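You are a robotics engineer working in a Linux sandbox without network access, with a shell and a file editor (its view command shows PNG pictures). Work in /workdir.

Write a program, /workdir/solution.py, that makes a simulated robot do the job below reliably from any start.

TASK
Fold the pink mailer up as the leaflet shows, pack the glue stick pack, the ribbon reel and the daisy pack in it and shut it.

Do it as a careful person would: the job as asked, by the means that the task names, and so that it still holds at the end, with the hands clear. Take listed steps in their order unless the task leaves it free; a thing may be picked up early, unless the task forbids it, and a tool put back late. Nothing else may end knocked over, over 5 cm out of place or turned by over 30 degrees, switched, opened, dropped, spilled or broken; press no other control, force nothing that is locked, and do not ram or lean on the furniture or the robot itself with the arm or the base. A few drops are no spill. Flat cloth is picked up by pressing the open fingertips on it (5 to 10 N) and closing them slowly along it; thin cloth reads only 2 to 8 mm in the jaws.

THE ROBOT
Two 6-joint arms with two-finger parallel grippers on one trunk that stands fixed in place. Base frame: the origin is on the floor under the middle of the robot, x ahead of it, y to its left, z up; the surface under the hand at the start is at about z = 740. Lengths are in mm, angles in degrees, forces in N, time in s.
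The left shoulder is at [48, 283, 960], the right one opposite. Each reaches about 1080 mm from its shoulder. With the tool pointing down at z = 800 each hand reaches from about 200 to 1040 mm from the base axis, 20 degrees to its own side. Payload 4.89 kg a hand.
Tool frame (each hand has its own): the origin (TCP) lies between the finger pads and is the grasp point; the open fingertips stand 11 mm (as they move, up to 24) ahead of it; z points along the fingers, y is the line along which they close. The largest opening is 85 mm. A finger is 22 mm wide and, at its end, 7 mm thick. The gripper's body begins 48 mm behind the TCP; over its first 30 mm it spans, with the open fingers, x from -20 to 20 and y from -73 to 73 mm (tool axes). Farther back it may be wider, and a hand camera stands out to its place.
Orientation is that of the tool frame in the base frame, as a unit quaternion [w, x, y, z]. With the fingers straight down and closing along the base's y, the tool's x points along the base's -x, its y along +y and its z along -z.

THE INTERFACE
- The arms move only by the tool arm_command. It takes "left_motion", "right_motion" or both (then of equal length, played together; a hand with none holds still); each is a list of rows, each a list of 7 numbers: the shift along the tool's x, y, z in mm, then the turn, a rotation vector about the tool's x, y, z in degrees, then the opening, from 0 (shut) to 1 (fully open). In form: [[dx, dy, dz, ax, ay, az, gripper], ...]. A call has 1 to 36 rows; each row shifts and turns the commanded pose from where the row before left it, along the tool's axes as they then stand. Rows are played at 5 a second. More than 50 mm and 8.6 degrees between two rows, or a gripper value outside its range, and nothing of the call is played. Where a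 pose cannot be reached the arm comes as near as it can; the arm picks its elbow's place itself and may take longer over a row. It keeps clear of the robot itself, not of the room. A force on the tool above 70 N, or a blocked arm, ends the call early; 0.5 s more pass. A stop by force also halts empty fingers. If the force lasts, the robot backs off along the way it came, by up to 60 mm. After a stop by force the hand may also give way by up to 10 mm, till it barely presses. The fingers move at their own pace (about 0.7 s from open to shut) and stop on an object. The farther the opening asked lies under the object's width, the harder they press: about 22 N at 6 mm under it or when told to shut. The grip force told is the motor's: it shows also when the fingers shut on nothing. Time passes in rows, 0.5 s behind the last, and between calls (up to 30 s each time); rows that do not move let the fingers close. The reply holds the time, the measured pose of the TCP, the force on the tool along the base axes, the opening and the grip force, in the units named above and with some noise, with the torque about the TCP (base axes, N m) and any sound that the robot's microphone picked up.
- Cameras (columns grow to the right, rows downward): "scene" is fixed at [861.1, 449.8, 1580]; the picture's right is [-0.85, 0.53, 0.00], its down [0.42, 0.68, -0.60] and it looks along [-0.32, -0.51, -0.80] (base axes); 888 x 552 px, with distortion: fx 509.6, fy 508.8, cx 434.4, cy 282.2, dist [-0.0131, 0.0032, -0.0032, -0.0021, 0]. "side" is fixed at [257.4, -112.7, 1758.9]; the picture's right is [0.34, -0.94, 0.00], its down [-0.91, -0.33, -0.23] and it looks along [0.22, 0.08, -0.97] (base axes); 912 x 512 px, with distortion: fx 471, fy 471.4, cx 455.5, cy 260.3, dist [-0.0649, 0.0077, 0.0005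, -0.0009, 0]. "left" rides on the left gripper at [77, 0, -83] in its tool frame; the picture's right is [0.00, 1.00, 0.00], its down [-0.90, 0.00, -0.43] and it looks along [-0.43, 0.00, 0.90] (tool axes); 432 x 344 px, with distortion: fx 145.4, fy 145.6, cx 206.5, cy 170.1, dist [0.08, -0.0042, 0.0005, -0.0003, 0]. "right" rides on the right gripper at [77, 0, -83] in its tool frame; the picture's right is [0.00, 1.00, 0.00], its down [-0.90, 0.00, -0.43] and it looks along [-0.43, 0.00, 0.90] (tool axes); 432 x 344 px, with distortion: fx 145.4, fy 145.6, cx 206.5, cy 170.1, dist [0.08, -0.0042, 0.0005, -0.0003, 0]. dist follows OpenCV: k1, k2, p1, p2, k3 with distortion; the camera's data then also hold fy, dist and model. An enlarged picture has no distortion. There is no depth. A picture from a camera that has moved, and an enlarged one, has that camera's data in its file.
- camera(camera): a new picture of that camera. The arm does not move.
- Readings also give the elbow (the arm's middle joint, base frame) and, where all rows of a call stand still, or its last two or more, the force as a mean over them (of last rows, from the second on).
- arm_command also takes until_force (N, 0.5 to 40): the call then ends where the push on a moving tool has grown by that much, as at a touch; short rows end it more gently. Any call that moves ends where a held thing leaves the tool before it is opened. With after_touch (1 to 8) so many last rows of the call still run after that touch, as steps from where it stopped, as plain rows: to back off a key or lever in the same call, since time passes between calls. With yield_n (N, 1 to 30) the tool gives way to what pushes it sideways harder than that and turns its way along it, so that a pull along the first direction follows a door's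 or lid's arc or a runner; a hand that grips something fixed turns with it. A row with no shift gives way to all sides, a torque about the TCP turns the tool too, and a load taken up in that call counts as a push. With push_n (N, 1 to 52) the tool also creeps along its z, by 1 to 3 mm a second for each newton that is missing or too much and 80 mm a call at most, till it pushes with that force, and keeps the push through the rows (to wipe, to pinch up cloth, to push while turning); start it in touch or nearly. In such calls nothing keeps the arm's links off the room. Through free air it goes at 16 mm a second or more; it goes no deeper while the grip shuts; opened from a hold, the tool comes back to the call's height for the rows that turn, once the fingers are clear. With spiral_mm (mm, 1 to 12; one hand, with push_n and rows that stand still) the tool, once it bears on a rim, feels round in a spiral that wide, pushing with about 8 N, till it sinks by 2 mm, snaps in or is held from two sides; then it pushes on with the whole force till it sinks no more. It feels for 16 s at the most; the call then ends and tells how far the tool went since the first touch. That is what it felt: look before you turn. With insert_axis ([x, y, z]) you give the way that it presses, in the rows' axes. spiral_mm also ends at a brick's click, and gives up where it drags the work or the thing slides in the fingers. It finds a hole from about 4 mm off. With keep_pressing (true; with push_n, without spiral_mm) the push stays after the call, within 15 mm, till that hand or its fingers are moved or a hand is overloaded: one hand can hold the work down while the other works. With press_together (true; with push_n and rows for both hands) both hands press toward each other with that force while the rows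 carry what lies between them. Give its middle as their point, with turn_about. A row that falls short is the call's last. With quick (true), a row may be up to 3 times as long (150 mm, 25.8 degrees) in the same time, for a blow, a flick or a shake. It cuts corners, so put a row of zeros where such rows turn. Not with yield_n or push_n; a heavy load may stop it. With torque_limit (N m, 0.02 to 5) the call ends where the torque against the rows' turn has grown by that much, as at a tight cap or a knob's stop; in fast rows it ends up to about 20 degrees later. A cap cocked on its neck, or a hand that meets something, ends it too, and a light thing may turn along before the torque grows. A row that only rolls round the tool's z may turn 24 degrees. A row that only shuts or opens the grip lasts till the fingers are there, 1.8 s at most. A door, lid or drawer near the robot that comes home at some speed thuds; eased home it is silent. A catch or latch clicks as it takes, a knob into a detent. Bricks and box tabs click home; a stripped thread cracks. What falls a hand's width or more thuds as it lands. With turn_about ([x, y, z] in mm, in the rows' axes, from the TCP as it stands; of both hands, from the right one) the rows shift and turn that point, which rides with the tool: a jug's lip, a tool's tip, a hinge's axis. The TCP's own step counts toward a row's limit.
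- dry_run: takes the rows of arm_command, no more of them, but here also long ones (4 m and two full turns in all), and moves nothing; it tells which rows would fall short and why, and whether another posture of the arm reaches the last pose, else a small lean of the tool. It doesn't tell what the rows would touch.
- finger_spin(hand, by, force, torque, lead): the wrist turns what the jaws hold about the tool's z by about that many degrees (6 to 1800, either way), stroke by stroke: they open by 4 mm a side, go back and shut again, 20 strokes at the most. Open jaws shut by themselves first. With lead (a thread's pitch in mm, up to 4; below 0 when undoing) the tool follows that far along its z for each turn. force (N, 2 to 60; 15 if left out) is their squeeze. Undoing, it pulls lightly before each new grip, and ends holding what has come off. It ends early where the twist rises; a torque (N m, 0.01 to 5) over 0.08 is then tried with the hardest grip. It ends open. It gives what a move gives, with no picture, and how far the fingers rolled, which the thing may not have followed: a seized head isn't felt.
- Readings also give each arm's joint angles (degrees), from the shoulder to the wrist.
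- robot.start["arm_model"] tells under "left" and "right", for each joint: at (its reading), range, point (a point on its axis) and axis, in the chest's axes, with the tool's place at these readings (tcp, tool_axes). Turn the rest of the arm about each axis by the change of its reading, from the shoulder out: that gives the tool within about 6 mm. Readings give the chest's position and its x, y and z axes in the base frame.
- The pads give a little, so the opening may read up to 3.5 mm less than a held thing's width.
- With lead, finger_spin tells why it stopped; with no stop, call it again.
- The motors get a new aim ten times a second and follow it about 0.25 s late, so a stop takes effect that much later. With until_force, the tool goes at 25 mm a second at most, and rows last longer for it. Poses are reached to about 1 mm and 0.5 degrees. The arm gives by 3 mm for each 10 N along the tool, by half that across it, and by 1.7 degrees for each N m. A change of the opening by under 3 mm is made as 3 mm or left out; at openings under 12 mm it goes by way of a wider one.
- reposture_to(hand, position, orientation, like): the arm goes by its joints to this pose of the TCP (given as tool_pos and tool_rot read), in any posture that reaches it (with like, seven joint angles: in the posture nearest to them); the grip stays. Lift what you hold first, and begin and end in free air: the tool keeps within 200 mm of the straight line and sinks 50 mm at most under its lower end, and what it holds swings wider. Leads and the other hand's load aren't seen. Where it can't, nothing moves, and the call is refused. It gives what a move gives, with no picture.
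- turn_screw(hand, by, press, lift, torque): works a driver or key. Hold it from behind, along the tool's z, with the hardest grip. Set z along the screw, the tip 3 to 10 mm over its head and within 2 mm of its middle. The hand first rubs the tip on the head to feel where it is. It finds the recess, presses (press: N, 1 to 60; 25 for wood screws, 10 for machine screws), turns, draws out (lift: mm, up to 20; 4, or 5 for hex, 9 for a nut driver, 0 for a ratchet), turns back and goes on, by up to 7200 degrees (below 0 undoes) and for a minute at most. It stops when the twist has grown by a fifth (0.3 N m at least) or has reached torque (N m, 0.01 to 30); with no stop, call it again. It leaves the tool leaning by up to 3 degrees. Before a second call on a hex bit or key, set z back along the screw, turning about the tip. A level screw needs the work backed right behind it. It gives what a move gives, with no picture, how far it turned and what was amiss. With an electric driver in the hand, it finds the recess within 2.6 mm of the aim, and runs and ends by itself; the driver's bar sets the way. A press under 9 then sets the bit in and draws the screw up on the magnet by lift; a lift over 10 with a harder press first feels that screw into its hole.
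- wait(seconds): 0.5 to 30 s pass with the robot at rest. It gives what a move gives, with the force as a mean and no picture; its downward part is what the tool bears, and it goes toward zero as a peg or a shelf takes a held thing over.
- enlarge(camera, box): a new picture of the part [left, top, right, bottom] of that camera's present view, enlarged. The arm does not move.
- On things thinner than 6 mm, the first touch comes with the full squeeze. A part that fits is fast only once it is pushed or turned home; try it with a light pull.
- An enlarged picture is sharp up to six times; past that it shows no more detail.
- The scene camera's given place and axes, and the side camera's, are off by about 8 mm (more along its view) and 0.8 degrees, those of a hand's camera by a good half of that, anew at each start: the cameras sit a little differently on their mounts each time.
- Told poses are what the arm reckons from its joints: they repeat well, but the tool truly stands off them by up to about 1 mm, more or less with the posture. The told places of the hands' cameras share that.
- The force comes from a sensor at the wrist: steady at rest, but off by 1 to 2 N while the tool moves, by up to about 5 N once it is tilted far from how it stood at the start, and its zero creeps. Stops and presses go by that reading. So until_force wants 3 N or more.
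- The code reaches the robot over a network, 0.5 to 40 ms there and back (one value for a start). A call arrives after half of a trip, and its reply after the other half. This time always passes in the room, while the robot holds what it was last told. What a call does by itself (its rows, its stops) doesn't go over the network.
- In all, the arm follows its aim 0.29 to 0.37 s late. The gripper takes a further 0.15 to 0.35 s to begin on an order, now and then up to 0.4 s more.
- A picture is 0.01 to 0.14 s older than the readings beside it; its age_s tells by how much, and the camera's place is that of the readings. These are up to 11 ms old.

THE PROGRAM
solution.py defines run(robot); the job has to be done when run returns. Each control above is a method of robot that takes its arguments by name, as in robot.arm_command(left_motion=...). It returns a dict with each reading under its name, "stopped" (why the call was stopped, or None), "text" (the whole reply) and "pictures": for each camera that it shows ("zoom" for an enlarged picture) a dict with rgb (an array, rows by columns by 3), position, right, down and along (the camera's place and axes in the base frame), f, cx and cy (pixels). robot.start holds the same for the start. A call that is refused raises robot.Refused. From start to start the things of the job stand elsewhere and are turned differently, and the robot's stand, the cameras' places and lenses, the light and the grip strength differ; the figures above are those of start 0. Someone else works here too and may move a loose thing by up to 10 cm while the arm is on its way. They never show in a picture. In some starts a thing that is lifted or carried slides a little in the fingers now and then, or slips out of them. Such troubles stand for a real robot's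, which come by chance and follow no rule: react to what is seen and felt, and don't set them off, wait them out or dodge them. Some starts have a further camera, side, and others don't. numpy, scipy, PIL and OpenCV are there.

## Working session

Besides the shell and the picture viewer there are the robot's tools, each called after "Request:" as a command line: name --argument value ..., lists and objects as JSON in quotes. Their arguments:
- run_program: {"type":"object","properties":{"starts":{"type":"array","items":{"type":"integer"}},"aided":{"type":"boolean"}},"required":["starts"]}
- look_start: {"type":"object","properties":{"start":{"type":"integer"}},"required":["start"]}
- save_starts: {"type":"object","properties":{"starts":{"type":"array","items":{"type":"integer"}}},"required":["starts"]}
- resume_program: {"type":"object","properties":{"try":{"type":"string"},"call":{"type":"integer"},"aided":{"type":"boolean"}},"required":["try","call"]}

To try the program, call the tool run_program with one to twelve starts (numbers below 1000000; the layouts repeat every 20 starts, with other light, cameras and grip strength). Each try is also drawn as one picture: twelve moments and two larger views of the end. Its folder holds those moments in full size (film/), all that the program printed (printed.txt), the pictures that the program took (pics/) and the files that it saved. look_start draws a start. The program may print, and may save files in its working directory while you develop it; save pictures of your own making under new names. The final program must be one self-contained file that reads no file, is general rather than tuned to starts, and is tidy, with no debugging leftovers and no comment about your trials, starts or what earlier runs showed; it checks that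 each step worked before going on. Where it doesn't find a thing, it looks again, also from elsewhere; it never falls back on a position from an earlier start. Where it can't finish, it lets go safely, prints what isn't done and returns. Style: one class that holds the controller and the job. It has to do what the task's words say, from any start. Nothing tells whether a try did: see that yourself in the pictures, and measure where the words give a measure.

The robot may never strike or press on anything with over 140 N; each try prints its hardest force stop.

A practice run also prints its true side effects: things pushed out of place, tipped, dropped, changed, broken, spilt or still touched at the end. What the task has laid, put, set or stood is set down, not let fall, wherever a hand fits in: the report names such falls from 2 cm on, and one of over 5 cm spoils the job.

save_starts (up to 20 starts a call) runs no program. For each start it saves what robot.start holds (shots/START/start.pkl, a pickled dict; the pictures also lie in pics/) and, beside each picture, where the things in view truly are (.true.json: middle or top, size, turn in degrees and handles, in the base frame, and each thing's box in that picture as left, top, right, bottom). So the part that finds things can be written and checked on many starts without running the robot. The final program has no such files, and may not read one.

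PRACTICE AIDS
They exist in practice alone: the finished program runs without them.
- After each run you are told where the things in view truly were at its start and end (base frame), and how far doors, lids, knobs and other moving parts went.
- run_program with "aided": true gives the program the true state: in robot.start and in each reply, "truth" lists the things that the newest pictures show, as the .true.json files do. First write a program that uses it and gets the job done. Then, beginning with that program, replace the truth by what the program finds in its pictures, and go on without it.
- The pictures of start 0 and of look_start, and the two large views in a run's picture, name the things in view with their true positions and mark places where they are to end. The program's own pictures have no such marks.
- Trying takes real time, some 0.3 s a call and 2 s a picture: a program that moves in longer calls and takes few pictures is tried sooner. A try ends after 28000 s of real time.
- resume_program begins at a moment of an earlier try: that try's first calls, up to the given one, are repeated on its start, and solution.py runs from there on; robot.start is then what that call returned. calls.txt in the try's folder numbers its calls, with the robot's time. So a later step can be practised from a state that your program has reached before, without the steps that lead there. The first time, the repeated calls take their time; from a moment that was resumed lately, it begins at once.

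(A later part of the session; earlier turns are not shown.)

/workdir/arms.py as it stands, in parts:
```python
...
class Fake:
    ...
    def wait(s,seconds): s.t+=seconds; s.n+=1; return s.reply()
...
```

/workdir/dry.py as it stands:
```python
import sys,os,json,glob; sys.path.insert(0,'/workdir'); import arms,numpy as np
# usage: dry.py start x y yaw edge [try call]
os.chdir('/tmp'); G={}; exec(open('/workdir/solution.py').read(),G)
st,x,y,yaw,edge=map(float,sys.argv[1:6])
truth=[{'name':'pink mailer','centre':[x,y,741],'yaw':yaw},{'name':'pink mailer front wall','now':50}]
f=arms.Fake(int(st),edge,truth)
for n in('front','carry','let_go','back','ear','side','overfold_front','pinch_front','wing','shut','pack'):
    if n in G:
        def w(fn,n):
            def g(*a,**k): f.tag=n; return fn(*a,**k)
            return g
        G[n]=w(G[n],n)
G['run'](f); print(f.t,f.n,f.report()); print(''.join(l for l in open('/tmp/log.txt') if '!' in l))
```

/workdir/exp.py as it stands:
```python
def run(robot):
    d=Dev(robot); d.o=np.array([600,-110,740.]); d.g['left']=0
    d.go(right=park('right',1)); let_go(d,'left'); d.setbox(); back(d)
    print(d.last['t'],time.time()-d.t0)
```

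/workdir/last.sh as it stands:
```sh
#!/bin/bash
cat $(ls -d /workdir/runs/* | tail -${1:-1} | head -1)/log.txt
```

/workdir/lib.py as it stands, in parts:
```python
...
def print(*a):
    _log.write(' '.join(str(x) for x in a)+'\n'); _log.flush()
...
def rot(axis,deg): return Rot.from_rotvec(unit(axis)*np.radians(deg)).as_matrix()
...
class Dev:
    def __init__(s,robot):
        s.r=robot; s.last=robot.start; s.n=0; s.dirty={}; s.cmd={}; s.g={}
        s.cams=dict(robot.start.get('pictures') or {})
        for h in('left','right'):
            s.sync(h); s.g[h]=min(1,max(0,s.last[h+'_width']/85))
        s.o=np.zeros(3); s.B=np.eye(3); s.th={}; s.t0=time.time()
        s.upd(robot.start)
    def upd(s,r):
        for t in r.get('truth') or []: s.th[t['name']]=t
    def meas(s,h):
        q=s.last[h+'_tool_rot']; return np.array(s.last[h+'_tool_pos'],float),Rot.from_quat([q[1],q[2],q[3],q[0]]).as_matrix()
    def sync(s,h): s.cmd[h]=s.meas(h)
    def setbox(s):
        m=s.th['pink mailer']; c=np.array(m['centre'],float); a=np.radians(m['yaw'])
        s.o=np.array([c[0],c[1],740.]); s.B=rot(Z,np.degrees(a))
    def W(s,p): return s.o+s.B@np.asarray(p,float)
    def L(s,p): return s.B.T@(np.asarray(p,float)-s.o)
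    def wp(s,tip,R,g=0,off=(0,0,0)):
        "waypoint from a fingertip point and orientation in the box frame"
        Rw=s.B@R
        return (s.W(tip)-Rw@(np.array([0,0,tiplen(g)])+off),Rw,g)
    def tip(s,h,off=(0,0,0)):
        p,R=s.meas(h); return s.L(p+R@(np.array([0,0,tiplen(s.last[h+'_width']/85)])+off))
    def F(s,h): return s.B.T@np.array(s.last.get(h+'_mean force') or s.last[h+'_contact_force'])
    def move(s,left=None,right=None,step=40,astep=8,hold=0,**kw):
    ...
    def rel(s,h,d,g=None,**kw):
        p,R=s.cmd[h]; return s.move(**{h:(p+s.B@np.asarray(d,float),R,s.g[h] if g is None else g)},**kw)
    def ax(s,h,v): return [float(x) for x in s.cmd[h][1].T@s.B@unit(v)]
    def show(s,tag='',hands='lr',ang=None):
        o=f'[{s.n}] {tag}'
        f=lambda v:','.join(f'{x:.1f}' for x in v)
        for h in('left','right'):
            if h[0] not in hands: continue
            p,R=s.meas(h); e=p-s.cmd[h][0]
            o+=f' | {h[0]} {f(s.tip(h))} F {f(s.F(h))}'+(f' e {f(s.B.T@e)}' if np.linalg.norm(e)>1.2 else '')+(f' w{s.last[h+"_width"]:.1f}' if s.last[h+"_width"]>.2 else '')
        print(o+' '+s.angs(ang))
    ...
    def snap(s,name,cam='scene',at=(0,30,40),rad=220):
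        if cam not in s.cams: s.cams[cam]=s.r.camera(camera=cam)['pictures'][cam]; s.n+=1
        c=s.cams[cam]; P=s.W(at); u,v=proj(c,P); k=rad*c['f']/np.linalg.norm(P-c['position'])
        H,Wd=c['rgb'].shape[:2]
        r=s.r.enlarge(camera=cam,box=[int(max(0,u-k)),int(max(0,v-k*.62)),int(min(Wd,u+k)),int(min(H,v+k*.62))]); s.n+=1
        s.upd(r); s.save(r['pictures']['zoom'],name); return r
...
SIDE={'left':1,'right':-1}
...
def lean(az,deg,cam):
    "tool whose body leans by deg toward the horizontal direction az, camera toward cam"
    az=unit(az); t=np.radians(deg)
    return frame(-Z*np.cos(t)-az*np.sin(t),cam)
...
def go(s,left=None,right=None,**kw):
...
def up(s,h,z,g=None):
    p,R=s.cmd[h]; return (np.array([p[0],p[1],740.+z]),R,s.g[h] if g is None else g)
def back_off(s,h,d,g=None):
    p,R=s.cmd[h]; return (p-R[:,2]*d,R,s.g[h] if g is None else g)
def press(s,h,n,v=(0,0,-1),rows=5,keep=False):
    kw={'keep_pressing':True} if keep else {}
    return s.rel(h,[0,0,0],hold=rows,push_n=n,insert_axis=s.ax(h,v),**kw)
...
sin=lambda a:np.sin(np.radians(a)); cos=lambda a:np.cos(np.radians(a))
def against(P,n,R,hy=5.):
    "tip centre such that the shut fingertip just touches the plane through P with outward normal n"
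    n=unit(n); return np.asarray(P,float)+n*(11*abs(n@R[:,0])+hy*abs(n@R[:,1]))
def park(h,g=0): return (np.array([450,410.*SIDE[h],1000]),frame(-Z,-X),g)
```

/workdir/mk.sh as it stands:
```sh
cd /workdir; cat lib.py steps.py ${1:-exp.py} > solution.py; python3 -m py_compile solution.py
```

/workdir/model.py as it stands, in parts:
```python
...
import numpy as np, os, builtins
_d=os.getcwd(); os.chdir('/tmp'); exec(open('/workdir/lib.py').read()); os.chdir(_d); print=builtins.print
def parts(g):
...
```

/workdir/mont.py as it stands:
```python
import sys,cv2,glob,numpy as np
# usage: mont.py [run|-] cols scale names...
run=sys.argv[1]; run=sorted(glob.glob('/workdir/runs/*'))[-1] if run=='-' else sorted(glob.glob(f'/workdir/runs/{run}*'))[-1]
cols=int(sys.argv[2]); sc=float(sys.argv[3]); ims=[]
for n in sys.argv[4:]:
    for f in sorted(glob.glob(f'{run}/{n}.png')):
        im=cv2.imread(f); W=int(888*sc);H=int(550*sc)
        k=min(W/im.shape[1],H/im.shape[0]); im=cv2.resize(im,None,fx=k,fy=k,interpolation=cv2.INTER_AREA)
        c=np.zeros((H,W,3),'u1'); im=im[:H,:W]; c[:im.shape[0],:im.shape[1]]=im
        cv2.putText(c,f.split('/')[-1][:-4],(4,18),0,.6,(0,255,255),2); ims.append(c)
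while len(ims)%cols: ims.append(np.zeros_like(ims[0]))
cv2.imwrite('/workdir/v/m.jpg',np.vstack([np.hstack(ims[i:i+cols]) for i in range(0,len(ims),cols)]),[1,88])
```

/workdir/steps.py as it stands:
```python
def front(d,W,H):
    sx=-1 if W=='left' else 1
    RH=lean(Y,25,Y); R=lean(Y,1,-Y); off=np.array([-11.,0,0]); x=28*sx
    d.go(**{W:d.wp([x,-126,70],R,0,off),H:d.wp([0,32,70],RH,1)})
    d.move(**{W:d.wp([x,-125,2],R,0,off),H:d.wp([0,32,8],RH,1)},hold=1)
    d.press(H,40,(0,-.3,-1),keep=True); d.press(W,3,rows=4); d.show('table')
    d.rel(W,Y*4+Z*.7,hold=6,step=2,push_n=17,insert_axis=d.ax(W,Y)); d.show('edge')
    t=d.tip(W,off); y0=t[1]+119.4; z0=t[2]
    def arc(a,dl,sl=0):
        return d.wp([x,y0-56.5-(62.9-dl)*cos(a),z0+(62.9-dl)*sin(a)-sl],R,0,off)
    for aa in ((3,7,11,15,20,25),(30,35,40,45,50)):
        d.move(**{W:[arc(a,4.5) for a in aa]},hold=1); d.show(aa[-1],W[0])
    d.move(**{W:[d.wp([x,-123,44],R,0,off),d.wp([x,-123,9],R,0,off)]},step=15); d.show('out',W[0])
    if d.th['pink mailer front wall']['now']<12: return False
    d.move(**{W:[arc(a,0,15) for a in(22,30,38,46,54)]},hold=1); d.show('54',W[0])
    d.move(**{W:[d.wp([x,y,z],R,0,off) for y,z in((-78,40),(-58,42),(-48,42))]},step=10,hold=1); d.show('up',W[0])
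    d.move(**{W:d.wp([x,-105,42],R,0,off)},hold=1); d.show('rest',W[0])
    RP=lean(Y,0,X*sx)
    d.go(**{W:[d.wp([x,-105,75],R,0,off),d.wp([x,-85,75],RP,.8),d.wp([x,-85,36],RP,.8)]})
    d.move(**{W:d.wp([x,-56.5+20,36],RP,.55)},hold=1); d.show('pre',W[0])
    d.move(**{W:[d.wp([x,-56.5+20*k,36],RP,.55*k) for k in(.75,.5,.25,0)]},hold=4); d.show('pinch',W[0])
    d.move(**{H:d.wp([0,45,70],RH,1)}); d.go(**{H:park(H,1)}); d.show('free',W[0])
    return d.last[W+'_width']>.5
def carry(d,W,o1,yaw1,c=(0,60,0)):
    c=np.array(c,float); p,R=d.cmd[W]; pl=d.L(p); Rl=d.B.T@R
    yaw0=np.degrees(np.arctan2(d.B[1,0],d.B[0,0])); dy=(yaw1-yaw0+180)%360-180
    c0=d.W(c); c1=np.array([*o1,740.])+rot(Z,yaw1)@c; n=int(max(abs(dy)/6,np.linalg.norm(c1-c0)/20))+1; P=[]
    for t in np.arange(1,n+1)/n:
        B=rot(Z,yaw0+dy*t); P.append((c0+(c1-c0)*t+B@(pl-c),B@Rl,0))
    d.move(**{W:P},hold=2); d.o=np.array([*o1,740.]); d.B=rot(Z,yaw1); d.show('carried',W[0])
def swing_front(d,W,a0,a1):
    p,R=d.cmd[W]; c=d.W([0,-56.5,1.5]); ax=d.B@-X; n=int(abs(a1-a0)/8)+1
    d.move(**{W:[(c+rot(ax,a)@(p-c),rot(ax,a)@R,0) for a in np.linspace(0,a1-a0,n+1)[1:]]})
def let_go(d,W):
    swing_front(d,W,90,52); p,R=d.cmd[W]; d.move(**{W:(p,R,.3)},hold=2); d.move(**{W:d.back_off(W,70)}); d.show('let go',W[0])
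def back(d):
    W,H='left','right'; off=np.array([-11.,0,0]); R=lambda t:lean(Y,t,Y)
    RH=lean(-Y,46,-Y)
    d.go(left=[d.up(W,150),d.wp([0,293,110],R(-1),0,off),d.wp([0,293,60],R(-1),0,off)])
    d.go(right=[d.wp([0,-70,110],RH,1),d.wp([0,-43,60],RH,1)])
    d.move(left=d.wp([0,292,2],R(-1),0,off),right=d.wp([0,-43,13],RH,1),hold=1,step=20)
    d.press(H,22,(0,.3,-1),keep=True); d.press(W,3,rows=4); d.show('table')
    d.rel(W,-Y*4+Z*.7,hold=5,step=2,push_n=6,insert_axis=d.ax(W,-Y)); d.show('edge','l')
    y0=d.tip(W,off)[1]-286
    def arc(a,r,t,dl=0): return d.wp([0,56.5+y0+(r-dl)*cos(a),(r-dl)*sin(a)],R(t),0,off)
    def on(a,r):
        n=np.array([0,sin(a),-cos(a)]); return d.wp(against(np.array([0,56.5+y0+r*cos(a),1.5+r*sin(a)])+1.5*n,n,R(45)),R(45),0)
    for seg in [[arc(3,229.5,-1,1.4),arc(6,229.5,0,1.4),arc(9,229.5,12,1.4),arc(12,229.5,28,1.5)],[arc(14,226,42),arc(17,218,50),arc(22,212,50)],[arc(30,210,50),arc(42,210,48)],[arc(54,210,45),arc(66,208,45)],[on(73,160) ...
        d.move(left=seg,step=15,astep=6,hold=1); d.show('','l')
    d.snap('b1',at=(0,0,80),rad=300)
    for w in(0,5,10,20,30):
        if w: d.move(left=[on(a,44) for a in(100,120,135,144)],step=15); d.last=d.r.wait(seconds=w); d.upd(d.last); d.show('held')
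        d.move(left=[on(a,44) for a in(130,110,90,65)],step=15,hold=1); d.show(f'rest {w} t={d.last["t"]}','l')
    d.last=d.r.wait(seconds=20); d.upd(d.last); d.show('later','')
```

```bash
cd /workdir; python3 - <<'E'
s=open('/workdir/steps.py').read()
s=s.replace("def back(d):\n    W,H='left','right'; off","def back(d,W,H):\n    off")
s=s.replace("d.go(left=[d.up(W,150),d.wp([0,293,110],R(-1),0,off),d.wp([0,293,60],R(-1),0,off)])\n    d.go(right=[d.wp([0,-70,110],RH,1),d.wp([0,-43,60],RH,1)])",
 "d.go(**{W:[d.wp([0,293,110],R(-1),0,off),d.wp([0,293,60],R(-1),0,off)],H:[d.wp([0,-90,120],RH,1),d.wp([0,-43,70],RH,1)]})")
s=s.replace("d.move(left=d.wp([0,292,2],R(-1),0,off),right=d.wp([0,-43,13],RH,1),hold=1,step=20)","d.move(**{W:d.wp([0,292,2],R(-1),0,off),H:d.wp([0,-43,13],RH,1)},hold=1,step=20)")
open('/workdir/steps.py','w').write(s)
open('/workdir/exp.py','w').write('''def run(robot):
    d=Dev(robot); d.setbox()
    if not front(d,'right','left'): return
    carry(d,'right',(590,-90),0)
    let_go(d,'right'); d.setbox(); back(d,'left','right')
    print(d.last['t'],time.time()-d.t0)
''')
E
./mk.sh; python3 dry.py 14 551 -69 -92 410
```

```text
178.79999999999998 50 front:arms=13 hand/kn #13; let_go:rroll=-4  #18; back:lelbow=-202  #28; back:lleaf=-31 w3 #28
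```

```bash
cd /workdir; python3 - <<'E'
s=open('/workdir/steps.py').read()
a=s.index("    d.move(**{W:d.wp([x,-105,42]"); b=s.index("def carry")
s=s[:a]+'''    d.move(**{W:[d.wp([x,-105,42],R,0,off),d.wp([x,-110,80],R,0,off)]}); d.show('rest',W[0])
    d.move(**{H:d.wp([0,50,70],RH,1)}); d.go(**{H:park(H,1)})
    return pinch_front(d,W)
def pinch_front(d,W):
    sx=-SIDE[W]; RP=lean(Y,0,-X*sx); x=28*sx
    d.go(**{W:[d.wp([x,-75,85],RP,1)]})
    d.move(**{W:d.wp([x,-75,27],RP,1)},step=20); d.show('pre',W[0])
    d.move(**{W:[d.wp([x,-56.5-18.5*k,27],RP,k) for k in(.8,.6,.4,.2,0)]},hold=4); d.show('pinch',W[0])
    return d.last[W+'_width']>.5
'''+s[b:]
open('/workdir/steps.py','w').write(s)
s=open('/workdir/lib.py').read()
s=s.replace("    def setbox(s):\n","    def setbox(s):\n        if hasattr(s.r,'worst') and s.n: return\n")
open('/workdir/lib.py','w').write(s)
E
./mk.sh; python3 dry.py 14 551 -69 -92 410
```

```text
174.29999999999998 49 front:arms=40 w2/w3 #10
```

```bash
cd /workdir; sed -i 's/((-78,40),(-58,42),(-48,42))/((-78,40),(-60,42))/; s/RH=lean(Y,25,Y)/RH=lean(Y,28,Y)/' steps.py; ./mk.sh; python3 dry.py 14 551 -69 -92 410
```

```text
173.9 49 
```

Request:
run_program --starts '[14]' --aided true

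```text
start 14: the program ran to its end; ended at 189 s after 49 calls; force stops 0; side effects: kit box is still touched; kit box front is still touched; picture: runs/021_start14/film.png
truly, at the start (base frame, mm): pink mailer middle [551.0, -69.0, 741.0], turned -92.0 degrees; glue stick pack middle [592.0, 287.0, 748.0], turned 16.0 degrees; pink mailer inside top [555.0, -69.0, 743.0], turned -92.0 degrees; ribbon reel middle [499.0, -401.0, 749.0], turned 79.0 degrees; daisy pack middle [617.0, -387.0, 749.0], turned 105.0 degrees; pink mailer left back ear middle [643.0, 48.0, 741.0], turned to 0.0 degrees (shut 90.0, open 0.0); pink mailer left outer wall middle [557.0, 61.0, 741.0], turned to -0.0 degrees (shut 90.0, open 0.0); pink mailer left wall top middle [558.0, 96.0, 741.0], turned to 0.0 degrees (shut 90.0, open 0.0); pink mailer left lid wing middle [731.0, 34.0, 741.0], turned to 0.0 degrees (shut 90.0, open 0.0); pink mailer left inner wall middle [560.0, 130.0, 741.0], turned to 0.0 degrees (shut 90.0, open 0.0); pink mailer back wall middle [640.0, -72.0, 741.0], turned to -0.0 degrees (shut 90.0, open 0.0); pink mailer right inner wall middle [543.0, -268.0, 741.0], turned to 0.0 degrees (shut 90.0, open 0.0); pink mailer lid middle [726.0, -76.0, 741.0], turned to -0.0 degrees (shut 90.0, open 0.0); pink mailer right wall top middle [545.0, -234.0, 741.0], turned to 0.0 degrees (shut 90.0, open 0.0); pink mailer left front ear middle [470.0, 55.0, 741.0], turned to -0.0 degrees (shut 90.0, open 0.0); pink mailer right outer wall middle [546.0, -199.0, 741.0], turned to -0.0 degrees (shut 90.0, open 0.0)
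truly, at the end (base frame, mm): pink mailer middle [590.0, -82.0, 742.0], turned 0.0 degrees; glue stick pack middle [592.0, 287.0, 748.0], turned 16.0 degrees; pink mailer inside top [590.0, -78.0, 743.0], turned 0.0 degrees; ribbon reel middle [499.0, -401.0, 749.0], turned 79.0 degrees; daisy pack middle [617.0, -387.0, 749.0], turned 105.0 degrees; pink mailer front wall middle [590.0, -166.0, 758.0], turned to 31.6 degrees (shut 90.0, open 0.0); pink mailer back wall middle [590.0, 6.0, 742.0], turned to -0.3 degrees (shut 90.0, open 0.0); pink mailer lid middle [590.0, 92.0, 742.0], turned to -0.0 degrees (shut 90.0, open 0.0); pink mailer right front ear middle [710.0, -165.0, 757.0], turned to -0.0 degrees (shut 90.0, open 0.0); pink mailer left front ear middle [470.0, -165.0, 757.0], turned to -0.0 degrees (shut 90.0, open 0.0); pink mailer left back ear middle [470.0, 4.0, 742.0], turned to 0.0 degrees (shut 90.0, open 0.0); pink mailer right back ear middle [710.0, 4.0, 742.0], turned to 0.0 degrees (shut 90.0, open 0.0); pink mailer right outer wall middle [720.0, -82.0, 742.0], turned to 0.1 degrees (shut 90.0, open 0.0); pink mailer left outer wall middle [460.0, -82.0, 742.0], turned to 0.1 degrees (shut 90.0, open 0.0); pink mailer left lid wing middle [480.0, 92.0, 742.0], turned to 0.0 degrees (shut 90.0, open 0.0); pink mailer right lid wing middle [700.0, 92.0, 742.0], turned to 0.0 degrees (shut 90.0, open 0.0)
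truly, parts that move: pink mailer left back ear turns from 90 (shut) to 0 (open) degrees: 0 at the start, 0 to 0 on the way, 0 at the end; pink mailer left outer wall turns from 90 (shut) to 0 (open) degrees: -0 at the start, -0 to 0.1 on the way, 0.1 at the end; pink mailer left wall top turns from 90 (shut) to 0 (open) degrees: 0 at the start, 0 to 0 on the way, -0 at the end; pink mailer left lid wing turns from 90 (shut) to 0 (open) degrees: 0 at the start, 0 to 0 on the way, 0 at the end; pink mailer left inner wall turns from 90 (shut) to 0 (open) degrees: 0 at the start, 0 to 0 on the way, 0 at the end; pink mailer back wall turns from 90 (shut) to 0 (open) degrees: -0 at the start, -0.3 to -0 on the way, -0.3 at the end; pink mailer right inner wall turns from 90 (shut) to 0 (open) degrees: 0 at the start, 0 to 0 on the way, 0 at the end; pink mailer lid turns from 90 (shut) to 0 (open) degrees: -0 at the start, -0 to -0 on the way, -0 at the end
```

```bash
cd /workdir; ./last.sh; python3 mont.py - 2 0.8 b1 fail
```

```text
[4] table | l 0.7,32.1,6.7 F -3.4,1.2,41.5 e -0.7,1.5,9.0 w85.5 | r 28.1,-136.1,-0.3 F 0.2,-0.0,1.6 box 0,0,1,0d,0 
[5] edge | l 0.7,32.1,6.7 F -3.2,2.1,40.7 e -0.7,1.5,9.0 w85.5 | r 28.2,-130.4,0.1 F 2.2,-16.4,7.6 e 0.5,-3.6,2.4 box -0,1,1,0d,0 
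[6] 25 | r 29.0,-124.4,25.2 F 1.2,-19.1,2.1 e 1.0,-4.0,0.6 box -0,1,1,0d,0 FW=24
[7] 50 | r 28.6,-105.3,46.0 F 0.9,-6.8,1.8 e 0.8,-0.6,1.3 box -0,1,1,0d,0 FW=54
[8] out | r 27.9,-132.0,10.2 F -0.1,-0.2,0.6 box -0,1,1,0d,0 FW=23
[9] 54 | r 28.5,-105.9,36.7 F -0.8,-7.9,4.2 e 0.4,-1.4,0.9 box -0,1,1,0d,0 FW=53
[10] up | r 28.5,-71.3,42.1 F -0.8,-3.2,1.3 box -0,1,1,0d,0 FW=87
   resync right [ 0.3  1.8 -0.3]
[11] rest | r 28.4,-119.2,79.9 F -0.5,-0.9,-0.1 box -0,1,1,0d,0 FW=42
   resync left [ 0.2  3.  -0.7]
[15] pre | r 28.0,-75.7,27.3 F 0.0,-0.6,0.8 w85.2 box -0,1,2,0d,0 FW=42
[16] pinch | r 27.7,-55.8,34.2 F 1.2,-2.6,16.6 e -0.1,0.3,7.4 w14.0 box 0,28,1,0d,0 FW=58
[17] carried | r 26.8,-57.2,35.0 F -5.5,-1.8,18.1 e -1.2,-0.9,8.1 w3.2 box 0,1,1,-2d,0 FW=89
   resync right [-0.4 -1.9  5.5]
   resync right [-0.8  2.6 -5.7]
[20] let go | r 26.7,-115.5,76.3 F -0.1,-1.5,0.6 w26.0 box -1,4,1,0d,0 FW=48
[24] table | l -0.7,303.8,2.5 F 1.0,-0.2,2.4 | r 0.9,-40.2,11.2 F -2.0,0.5,23.1 e -0.4,-1.1,4.5 w85.5 box -1,10,2,0d,0 FW=32
[25] edge | l -0.7,296.4,3.0 F -0.5,1.7,2.0 box -1,10,2,0d,0 FW=32
[26]  | l 0.0,289.4,42.3 F 1.1,0.2,-1.5 box -1,10,2,0d,0 FW=32
[27]  | l -0.7,258.9,70.8 F 1.7,0.1,-1.8 box -1,10,2,0d,0 FW=32
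[28]  | l -0.6,219.2,132.3 F 1.5,0.1,-2.1 box -1,10,2,0d,0 FW=32
[29]  | l -1.3,147.8,181.7 F 1.1,-0.3,-1.9 e -1.3,-0.5,-0.5 box -1,10,2,0d,0 FW=32
[30]  | l -1.3,85.1,107.8 F 0.1,0.4,-0.5 e -1.3,-0.2,-0.2 box -1,10,2,0d,0 FW=32
   resync left [-1.5 -0.7 -0.4]
[31]  | l -1.5,62.4,51.4 F 1.0,-0.2,-0.9 box -1,10,2,0d,0 FW=32
[32]  | l 0.6,38.4,42.3 F 0.6,0.6,-0.8 box -1,10,2,0d,0 FW=32
[33]  | l 0.4,23.8,31.8 F 1.3,0.5,-1.2 box -1,10,2,0d,0 FW=32
[34]  | l -0.1,21.8,29.0 F 0.9,0.3,-0.7 box -1,10,2,0d,0 FW=32
[36] rest 0 t=83.2 | l 0.2,85.5,36.1 F 1.0,1.2,-2.1 box -1,10,2,0d,0 FW=32
[37] held | l 0.1,23.2,29.9 F 0.8,0.3,-1.2 | r 1.0,-40.1,10.7 F -1.8,1.1,22.4 e -0.3,-1.0,4.0 w85.5 box 0,9,2,0d,0 FW=32
[38] rest 5 t=93.1 | l -0.0,86.2,36.1 F 0.9,0.3,-1.3 box 0,9,2,0d,0 FW=32
[39] held | l 0.2,23.0,29.7 F 1.6,0.8,-0.7 | r 1.0,-40.2,10.7 F -1.8,1.0,22.0 e -0.3,-1.1,4.0 w85.5 box 0,9,2,0d,0 FW=32
[40] rest 10 t=108.2 | l 0.3,86.4,36.4 F 1.4,-0.4,-1.3 e 0.3,1.2,-0.1 box 0,9,2,0d,0 FW=32
[41] held | l -0.3,23.2,30.4 F 0.7,0.3,-0.7 | r 1.6,-39.9,9.8 F -1.4,1.4,22.7 e 0.3,-0.7,3.0 w86.0 box 0,8,2,0d,0 FW=32
[42] rest 20 t=133.1 | l 0.0,85.9,36.3 F 1.2,0.1,-1.1 box 0,8,2,0d,0 FW=32
[43] held | l 0.1,23.2,29.7 F 1.5,0.1,-1.4 | r 2.0,-40.2,9.6 F -1.4,0.1,23.1 e 0.6,-1.0,2.8 w86.0 box 0,8,2,0d,0 FW=32
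[44] rest 30 t=168.2 | l -0.1,86.5,36.1 F 0.8,0.1,-0.9 e -0.1,1.3,-0.3 box 0,8,2,0d,0 FW=32
[44] later box 0,8,2,0d,0 FW=32
188.7 369.9530565738678
```

```bash
cd /workdir; python3 - <<'E'
s=open('/workdir/steps.py').read()
a=s.index("    d.move(**{W:[d.wp([x,-105,42]"); b=s.index("def carry")
s=s[:a]+'''    RP=lean(Y,0,-X*sx)
    d.go(**{W:[d.wp([x,-105,42],R,0,off),d.wp([x,-110,75],R,0,off),d.wp([x,-85,75],RP,.8)]})
    d.move(**{W:[d.wp([x,-85,30],RP,.8),d.wp([x,-70,31],RP,.6),d.wp([x,-56,34],RP,.45)]},step=15); d.show('pre',W[0])
    d.move(**{W:[d.wp([x,-56.5+k,34],RP,g) for k,g in((3,.3),(3,.2),(1,.1),(0,0))]},hold=4); d.show('pinch',W[0])
    d.move(**{H:d.wp([0,50,70],RH,1)}); d.go(**{H:park(H,1)})
    return d.last[W+'_width']>.5
def pinch_front(d,W,a=48):
    sx=-SIDE[W]; RP=lean(-Y,90-a,-X*sx); x=28*sx
    P=lambda r:[x,-56.5-r*cos(a),1.5+r*sin(a)]
    d.go(**{W:[d.wp(P(95),RP,.45)]})
    d.move(**{W:d.wp(P(38),RP,.45)},step=20); d.show('pre',W[0])
    d.move(**{W:d.wp(P(38),RP,0)},hold=4); d.show('pinch',W[0])
    swing_front(d,W,a,90)
    return d.last[W+'_width']>.5
def need(d,name,lo,hi=999):
    if hasattr(d.r,'worst'): return
    v=[t['now'] for n,t in d.th.items() if ''.join(w[0] for w in n[12:].split()).upper()==name][0]
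    if not lo<=v<=hi: print('ABORT',name,v); d.snap('fail',rad=300); raise SystemExit
'''+s[b:]
s=s.replace("RH=lean(-Y,46,-Y)\n","RH=lean(-Y,30,-Y); c=np.array([11.,0,0])\n")
s=s.replace("[d.wp([0,293,110],R(-1),0,off),d.wp([0,293,60],R(-1),0,off)],H:[d.wp([0,-90,120],RH,1),d.wp([0,-43,70],RH,1)]","[d.wp([0,296,110],R(-1),0,off),d.wp([0,296,60],R(-1),0,off)],H:[d.wp([0,-70,120],RH,1),d.wp([0,-47,60],RH,1,c)]")
s=s.replace("W:d.wp([0,292,2],R(-1),0,off),H:d.wp([0,-43,13],RH,1)}","W:d.wp([0,295,2],R(-1),0,off),H:d.wp([0,-47,3],RH,1,c)}")
s=s.replace("d.press(H,22,(0,.3,-1),keep=True);","d.press(H,15,(0,.2,-1),rows=3); p,Rh=d.cmd[H]; q=d.W(d.tip(H,c)); d.move(**{H:[(q+rot(d.B@X,a)@(p-q),rot(d.B@X,a)@Rh,1) for a in(4,8,12,16)]},hold=3,push_n=22,keep_pressing=True,insert_axis=d.ax(H,(0,.2,-1)));")
s=s.replace("d.rel(W,-Y*4+Z*.7,hold=5,step=2,push_n=6","d.rel(W,-Y*7+Z*.7,hold=5,step=3,push_n=6")
s=s.replace("    d.snap('b1',at=(0,0,80),rad=300)\n","    d.snap('b1',at=(0,0,80),rad=300); need(d,'BW',120)\n")
open('/workdir/steps.py','w').write(s)
E
./mk.sh; python3 dry.py 14 551 -69 -92 410
```

```text
174.7 49 front:arms=32 hand/kn #13
```

Request:
run_program --starts '[14]' --aided true

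```text
start 14: the program ran to its end; ended at 187 s after 49 calls; force stops 0; side effects: kit box is still touched; kit box front is still touched; picture: runs/022_start14/film.png
truly, at the start (base frame, mm): pink mailer middle [551.0, -69.0, 741.0], turned -92.0 degrees; glue stick pack middle [592.0, 287.0, 748.0], turned 16.0 degrees; pink mailer inside top [555.0, -69.0, 743.0], turned -92.0 degrees; ribbon reel middle [499.0, -401.0, 749.0], turned 79.0 degrees; daisy pack middle [617.0, -387.0, 749.0], turned 105.0 degrees; pink mailer left back ear middle [643.0, 48.0, 741.0], turned to 0.0 degrees (shut 90.0, open 0.0); pink mailer left outer wall middle [557.0, 61.0, 741.0], turned to -0.0 degrees (shut 90.0, open 0.0); pink mailer left wall top middle [558.0, 96.0, 741.0], turned to 0.0 degrees (shut 90.0, open 0.0); pink mailer left lid wing middle [731.0, 34.0, 741.0], turned to 0.0 degrees (shut 90.0, open 0.0); pink mailer left inner wall middle [560.0, 130.0, 741.0], turned to 0.0 degrees (shut 90.0, open 0.0); pink mailer back wall middle [640.0, -72.0, 741.0], turned to -0.0 degrees (shut 90.0, open 0.0); pink mailer right inner wall middle [543.0, -268.0, 741.0], turned to 0.0 degrees (shut 90.0, open 0.0); pink mailer lid middle [726.0, -76.0, 741.0], turned to -0.0 degrees (shut 90.0, open 0.0); pink mailer right wall top middle [545.0, -234.0, 741.0], turned to 0.0 degrees (shut 90.0, open 0.0); pink mailer left front ear middle [470.0, 55.0, 741.0], turned to -0.0 degrees (shut 90.0, open 0.0); pink mailer right outer wall middle [546.0, -199.0, 741.0], turned to -0.0 degrees (shut 90.0, open 0.0)
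truly, at the end (base frame, mm): pink mailer middle [592.0, -89.0, 741.0], turned 0.0 degrees; glue stick pack middle [592.0, 287.0, 748.0], turned 16.0 degrees; pink mailer inside top [592.0, -85.0, 743.0], turned 0.0 degrees; ribbon reel middle [499.0, -401.0, 749.0], turned 79.0 degrees; daisy pack middle [617.0, -387.0, 749.0], turned 105.0 degrees; pink mailer front wall middle [592.0, -168.0, 763.0], turned to 42.5 degrees (shut 90.0, open 0.0); pink mailer back wall middle [592.0, 0.0, 742.0], turned to -0.0 degrees (shut 90.0, open 0.0); pink mailer lid middle [592.0, 86.0, 742.0], turned to 0.0 degrees (shut 90.0, open 0.0); pink mailer left front ear middle [472.0, -167.0, 762.0], turned to -0.0 degrees (shut 90.0, open 0.0); pink mailer right front ear middle [712.0, -167.0, 762.0], turned to -0.0 degrees (shut 90.0, open 0.0); pink mailer left back ear middle [472.0, -2.0, 742.0], turned to 0.1 degrees (shut 90.0, open 0.0); pink mailer right back ear middle [712.0, -2.0, 742.0], turned to 0.1 degrees (shut 90.0, open 0.0); pink mailer left outer wall middle [462.0, -89.0, 742.0], turned to 0.1 degrees (shut 90.0, open 0.0); pink mailer right outer wall middle [722.0, -88.0, 742.0], turned to 0.0 degrees (shut 90.0, open 0.0); pink mailer left lid wing middle [481.0, 86.0, 742.0], turned to 0.9 degrees (shut 90.0, open 0.0); pink mailer right lid wing middle [702.0, 86.0, 742.0], turned to 0.6 degrees (shut 90.0, open 0.0)
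truly, parts that move: pink mailer left back ear turns from 90 (shut) to 0 (open) degrees: 0 at the start, 0 to 0.1 on the way, 0.1 at the end; pink mailer left outer wall turns from 90 (shut) to 0 (open) degrees: -0 at the start, -0 to 0.1 on the way, 0.1 at the end; pink mailer left wall top turns from 90 (shut) to 0 (open) degrees: 0 at the start, 0 to 0 on the way, -0 at the end; pink mailer left lid wing turns from 90 (shut) to 0 (open) degrees: 0 at the start, 0 to 1 on the way, 0.9 at the end; pink mailer left inner wall turns from 90 (shut) to 0 (open) degrees: 0 at the start, 0 to 0 on the way, -0 at the end; pink mailer back wall turns from 90 (shut) to 0 (open) degrees: -0 at the start, -0 to 0.2 on the way, -0 at the end; pink mailer right inner wall turns from 90 (shut) to 0 (open) degrees: 0 at the start, 0 to 0 on the way, -0 at the end; pink mailer lid turns from 90 (shut) to 0 (open) degrees: -0 at the start, -0 to 0.2 on the way, 0 at the end
```

```bash
cd /workdir; ./last.sh | tail -n +7; python3 mont.py - 2 0.8 b1 fail
```

```text
[10] up | r 27.7,-72.0,42.8 F -0.2,-3.2,0.8 box -0,1,1,0d,0 FW=87
[12] pre | r 27.9,-57.2,34.2 F -0.7,-3.2,0.3 e -0.1,-1.3,0.1 w39.2 box -0,1,1,0d,0 FW=71
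[13] pinch | r 28.0,-56.5,34.3 F -0.6,-0.3,0.3 w3.2 box -0,1,1,0d,0 FW=89
   resync left [-1.   2.6 -0.8]
[16] carried | r 28.6,-56.2,34.5 F -0.7,-0.2,1.5 w2.8 box 0,0,2,0d,0 FW=89
[19] let go | r 28.1,-120.0,82.7 F -0.1,-1.7,0.5 w26.0 box 0,0,2,0d,0 FW=51
[24] table | l -1.9,305.7,-0.3 F -0.5,0.3,2.7 | r 0.1,-38.2,10.0 F -3.7,-5.8,23.2 e -0.8,-3.0,6.7 w85.5 box 0,1,1,0d,0 FW=43
[25] edge | l -1.2,299.3,0.1 F 0.3,2.6,4.0 e 0.1,0.6,1.3 box 1,1,1,0d,0 FW=43
[26]  | l -0.2,290.8,42.3 F 0.8,0.2,-0.8 box 1,1,1,0d,0 FW=43 RLW=1 TF=1
[27]  | l -0.3,262.7,70.4 F 1.4,-0.1,-1.5 box 1,1,1,0d,0 FW=43 LLW=1 RLW=1 TF=1
[28]  | l -0.5,222.7,131.8 F 1.4,0.6,-1.8 box 1,1,1,0d,0 FW=43 LLW=1 RLW=1 TF=1
[29]  | l 0.5,151.5,182.1 F 1.3,0.9,-1.3 box 1,1,1,0d,0 FW=43 LLW=1 RLW=1 TF=1
[30]  | l -0.0,88.5,107.8 F 0.8,0.1,-1.0 box 1,1,1,0d,0 FW=43 LLW=1 RLW=1 TF=1
[31]  | l 0.4,66.8,51.7 F 0.6,0.6,-1.3 box 1,1,1,0d,0 FW=43 LLW=1 RLW=1 TF=1
[32]  | l 0.5,40.8,41.5 F 0.7,0.5,-0.8 box 1,1,1,0d,0 FW=43 LLW=1 RLW=1 TF=1
[33]  | l 0.5,27.0,31.3 F 0.7,0.5,-0.8 box 1,1,1,0d,0 FW=43 LLW=1 RLW=1 TF=1
[34]  | l 0.1,24.9,28.5 F 1.0,0.1,-1.0 box 1,1,1,0d,0 FW=43 LLW=1 RLW=1 TF=1
[36] rest 0 t=81.8 | l 0.1,88.9,35.4 F 0.9,0.2,-0.9 e 0.1,0.8,-1.1 box 1,1,1,0d,0 FW=43 LLW=1 RLW=1 TF=1
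[37] held | l 0.2,26.1,29.5 F 1.3,0.3,-1.2 | r 0.5,-37.6,10.1 F -3.1,-3.8,22.5 e -0.4,-2.4,6.8 w85.5 box 1,1,1,0d,0 FW=43 LLW=1 RLW=1 TF=1
[38] rest 5 t=91.8 | l 0.4,89.0,35.9 F 1.1,-0.3,-1.4 box 1,1,1,0d,0 FW=42 LLW=1 RLW=1 TF=1
[39] held | l 0.4,25.7,29.4 F 0.8,0.9,-1.0 | r 1.0,-37.6,10.1 F -3.4,-2.3,22.8 e 0.1,-2.4,6.8 w85.5 box 1,1,1,0d,0 FW=42 LLW=1 RLW=1 TF=1
[40] rest 10 t=106.7 | l -0.1,89.1,35.5 F 1.1,-0.5,-0.9 e -0.1,1.0,-1.0 box 1,1,1,0d,0 FW=42 LLW=1 RLW=1 TF=1
[41] held | l 0.1,26.4,29.3 F 1.1,0.8,-1.0 e 0.1,1.3,-0.7 | r 1.2,-37.4,9.9 F -3.0,-2.2,22.7 e 0.3,-2.2,6.6 w85.5 box 1,1,1,0d,0 FW=42 LLW=1 RLW=1 TF=1
   resync left [-0.2  1.3 -1.1]
[42] rest 20 t=131.7 | l -0.2,89.4,35.4 F 0.9,0.1,-0.9 box 1,1,1,0d,0 FW=42 LLW=1 RLW=1 TF=1
[43] held | l 0.9,24.8,30.2 F 0.7,0.0,-0.5 | r 1.3,-37.4,9.9 F -2.7,-1.8,22.6 e 0.4,-2.2,6.6 w85.5 box 2,1,1,0d,0 FW=42 LLW=1 RLW=1 TF=1
[44] rest 30 t=166.6 | l 0.4,88.4,36.5 F 2.0,0.1,-1.3 box 2,1,1,0d,0 FW=42 LLW=1 RLW=1 TF=1
[44] later box 2,1,1,0d,0 FW=42 LLW=1 TF=1
187.2 375.03852224349976
```

```bash
cd /workdir; python3 - <<'E'
s=open('/workdir/lib.py').read()
s=s.replace("if hasattr(s.r,'worst') and s.n","if s.fake and s.n").replace("s.n=0; s.dirty","s.fake=type(robot).__name__=='Fake'; s.n=0; s.dirty")
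open('/workdir/lib.py','w').write(s)
s=open('/workdir/steps.py').read()
s=s.replace("hasattr(d.r,'worst')","d.fake")
s=s.replace("d.rel(W,-Y*7+Z*.7,hold=5,step=3,push_n=6,insert_axis=d.ax(W,-Y)); d.show('edge','l')","find_edge(d,W,-Y,6)")
s=s.replace("d.rel(W,Y*4+Z*.7,hold=6,step=2,push_n=17,insert_axis=d.ax(W,Y)); d.show('edge')","find_edge(d,W,Y,17)")
s=s.replace("def front(","""def find_edge(d,h,v,n):
    p,R=d.meas(h); d.move(**{h:(p+Z*.6,R,0)})
    for k in range(4):
        d.press(h,n,v,rows=6); d.show('edge',h[0])
        if -d.F(h)@v>.75*n or d.fake: return
def front(""")
s=s.replace("d.move(left=seg,step=15,astep=6,hold=1); d.show('','l')","d.move(left=seg,step=15,astep=6,hold=1); d.show('','l'); need(d,'BW',2)")
open('/workdir/steps.py','w').write(s)
open('/workdir/exp.py','w').write('''def run(robot):
    d=Dev(robot); d.setbox(); d.g['right']=.3; back(d,'left','right')
    print(d.last['t'],time.time()-d.t0)
''')
E
./mk.sh
```

```text
(no output)
```

Request:
resume_program --try "022_start14" --call 19 --aided true

```text
start 14: the program ran to its end; ended at 72 s after 13 calls; force stops 0; side effects: kit box is still touched; kit box flap is still touched; picture: runs/023_start14/film.png
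truly, at the start (base frame, mm): pink mailer middle [551.0, -69.0, 741.0], turned -92.0 degrees; glue stick pack middle [592.0, 287.0, 748.0], turned 16.0 degrees; pink mailer inside top [555.0, -69.0, 743.0], turned -92.0 degrees; ribbon reel middle [499.0, -401.0, 749.0], turned 79.0 degrees; daisy pack middle [617.0, -387.0, 749.0], turned 105.0 degrees; pink mailer left back ear middle [643.0, 48.0, 741.0], turned to 0.0 degrees (shut 90.0, open 0.0); pink mailer left outer wall middle [557.0, 61.0, 741.0], turned to -0.0 degrees (shut 90.0, open 0.0); pink mailer left wall top middle [558.0, 96.0, 741.0], turned to 0.0 degrees (shut 90.0, open 0.0); pink mailer left lid wing middle [731.0, 34.0, 741.0], turned to 0.0 degrees (shut 90.0, open 0.0); pink mailer left inner wall middle [560.0, 130.0, 741.0], turned to 0.0 degrees (shut 90.0, open 0.0); pink mailer back wall middle [640.0, -72.0, 741.0], turned to -0.0 degrees (shut 90.0, open 0.0); pink mailer right inner wall middle [543.0, -268.0, 741.0], turned to 0.0 degrees (shut 90.0, open 0.0); pink mailer lid middle [726.0, -76.0, 741.0], turned to -0.0 degrees (shut 90.0, open 0.0); pink mailer right wall top middle [545.0, -234.0, 741.0], turned to 0.0 degrees (shut 90.0, open 0.0); pink mailer left front ear middle [470.0, 55.0, 741.0], turned to -0.0 degrees (shut 90.0, open 0.0); pink mailer right outer wall middle [546.0, -199.0, 741.0], turned to -0.0 degrees (shut 90.0, open 0.0)
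truly, at the end (base frame, mm): pink mailer middle [591.0, -89.0, 741.0], turned 0.0 degrees; glue stick pack middle [592.0, 287.0, 748.0], turned 16.0 degrees; pink mailer inside top [591.0, -85.0, 743.0], turned 0.0 degrees; ribbon reel middle [499.0, -401.0, 749.0], turned 79.0 degrees; daisy pack middle [617.0, -387.0, 749.0], turned 105.0 degrees; pink mailer front wall middle [591.0, -169.0, 763.0], turned to 42.7 degrees (shut 90.0, open 0.0); pink mailer tuck flap middle [591.0, 150.0, 797.0], turned to 41.4 degrees (shut 90.0, open 0.0); pink mailer left front ear middle [471.0, -168.0, 762.0], turned to 0.0 degrees (shut 90.0, open 0.0); pink mailer right front ear middle [711.0, -168.0, 762.0], turned to 0.0 degrees (shut 90.0, open 0.0); pink mailer lid middle [591.0, 83.0, 758.0], turned to 15.8 degrees (shut 90.0, open 0.0); pink mailer back wall middle [591.0, -1.0, 742.0], turned to 0.5 degrees (shut 90.0, open 0.0); pink mailer left outer wall middle [461.0, -90.0, 742.0], turned to 0.1 degrees (shut 90.0, open 0.0); pink mailer right outer wall middle [721.0, -89.0, 742.0], turned to 0.1 degrees (shut 90.0, open 0.0); pink mailer left lid wing middle [480.0, 83.0, 758.0], turned to 0.1 degrees (shut 90.0, open 0.0); pink mailer right lid wing middle [701.0, 83.0, 758.0], turned to 0.1 degrees (shut 90.0, open 0.0); pink mailer left wall top middle [426.0, -90.0, 742.0], turned to -0.0 degrees (shut 90.0, open 0.0)
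truly, parts that move: pink mailer left back ear turns from 90 (shut) to 0 (open) degrees: 0 at the start, 0 to 0.1 on the way, 0.1 at the end; pink mailer left outer wall turns from 90 (shut) to 0 (open) degrees: -0 at the start, -0 to 0.1 on the way, 0.1 at the end; pink mailer left wall top turns from 90 (shut) to 0 (open) degrees: 0 at the start, 0 to 0 on the way, -0 at the end; pink mailer left lid wing turns from 90 (shut) to 0 (open) degrees: 0 at the start, 0 to 0.1 on the way, 0.1 at the end; pink mailer left inner wall turns from 90 (shut) to 0 (open) degrees: 0 at the start, 0 to 0 on the way, -0 at the end; pink mailer back wall turns from 90 (shut) to 0 (open) degrees: -0 at the start, -0 to 5.7 on the way, 0.5 at the end; pink mailer right inner wall turns from 90 (shut) to 0 (open) degrees: 0 at the start, 0 to 0 on the way, -0 at the end; pink mailer lid turns from 90 (shut) to 0 (open) degrees: -0 at the start, -0 to 15.8 on the way, 15.8 at the end
```

```bash
cd /workdir; ./last.sh; python3 mont.py - 2 0.8 b1 fail
```

```text
[5] table | l -1.7,305.9,-0.2 F -0.5,0.4,2.3 | r 0.5,-38.1,10.1 F -3.2,-5.5,22.4 e -0.7,-2.7,6.5 w85.5 box 1,1,1,0d,0 FW=43
[7] edge | l -1.1,300.9,-0.1 F -0.6,1.4,2.1 box 1,1,1,0d,0 FW=43
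[8] edge | l -1.5,298.0,-0.1 F -0.2,2.2,2.3 box 1,1,1,0d,0 FW=43
[9] edge | l -1.4,298.0,-0.1 F -0.8,5.8,2.9 e -0.2,1.3,1.0 box 1,1,1,0d,0 FW=43
[10]  | l -0.4,291.1,42.2 F 1.2,3.3,-1.3 box 1,1,1,0d,0 BW=6 FW=43 L=8 TF=2
[11]  | l 0.0,263.0,72.2 F 2.7,5.8,0.6 e 0.0,1.9,1.2 box 1,1,1,0d,0 FW=43 L=16 TF=41
ABORT BW 0.5
```

```bash
cd /workdir; python3 - <<'E'
s=open('/workdir/steps.py').read()
a=s.index("def let_go")
s=s[:a]+'''def let_go(d,W):
    p,R=d.cmd[W]; d.move(**{W:(p,R,.3)},hold=2); d.move(**{W:d.back_off(W,70)}); d.show('let go',W[0])
def back(d,W,H):
    off=np.array([-11.,0,0]); R=lambda t:lean(Y,t,Y)
    d.go(**{W:[d.wp([0,310,110],R(50),0,off),d.wp([0,310,40],R(50),0,off)]})
    swing_front(d,H,90,34); d.rel(H,Z*15); d.show('tilted',H[0]); print(d.L(d.th['pink mailer tuck flap']['centre']) if 'pink mailer tuck flap' in d.th else '')
    d.move(**{W:[d.wp([0,305,25],R(50),0,off),d.wp([0,260,25],R(50),0,off)]},step=20); d.show('under',W[0])
    d.rel(H,-Z*15); swing_front(d,H,34,43); let_go(d,H)
    RH=lean(-Y,30,-Y); c=np.array([11.,0,0])
    d.go(**{H:[d.wp([0,-70,120],RH,1),d.wp([0,-47,60],RH,1,c)]})
    d.move(**{H:d.wp([0,-47,3],RH,1,c)},hold=1,step=20)
    d.press(H,15,(0,.2,-1),rows=3); p,Rh=d.cmd[H]; q=d.W(d.tip(H,c))
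    d.move(**{H:[(q+rot(d.B@X,a)@(p-q),rot(d.B@X,a)@Rh,1) for a in(4,8,12,16)]},hold=3,push_n=22,keep_pressing=True,insert_axis=d.ax(H,(0,.2,-1))); d.show('held')
    def arc(a,r,t): return d.wp([0,56.5+r*cos(a),r*sin(a)],R(t),0,off)
    def on(a,r):
        n=np.array([0,sin(a),-cos(a)]); return d.wp(against(np.array([0,56.5+r*cos(a),1.5+r*sin(a)])+1.5*n,n,R(45)),R(45),0)
    for seg in [[arc(14,205,50),arc(22,206,50)],[arc(30,207,50),arc(42,207,48)],[arc(54,207,45),arc(66,205,45)],[on(73,160),on(80,110)],[on(86,75),on(92,50)],[on(105,44),on(120,44)],[on(130,44),on(140,44)],[on(146,44)]]:
        d.move(**{W:seg},step=15,astep=6,hold=1); d.show('',W[0]); need(d,'BW',10)
    d.snap('b1',at=(0,0,80),rad=300); need(d,'BW',120)
    for w in(0,5,10,20,30):
        if w: d.move(**{W:[on(a,44) for a in(100,120,135,144)]},step=15); d.last=d.r.wait(seconds=w); d.upd(d.last); d.show('held',W[0])
        d.move(**{W:[on(a,44) for a in(130,110,90,65)]},step=15,hold=1); d.show(f'rest {w} t={d.last["t"]}','')
    d.last=d.r.wait(seconds=20); d.upd(d.last); d.show('later','')
'''
open('/workdir/steps.py','w').write(s)
open('/workdir/exp.py','w').write('''def run(robot):
    d=Dev(robot); d.setbox(); d.g['right']=0; back(d,'left','right')
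    print(d.last['t'],time.time()-d.t0)
''')
E
./mk.sh
```

```text
(no output)
```

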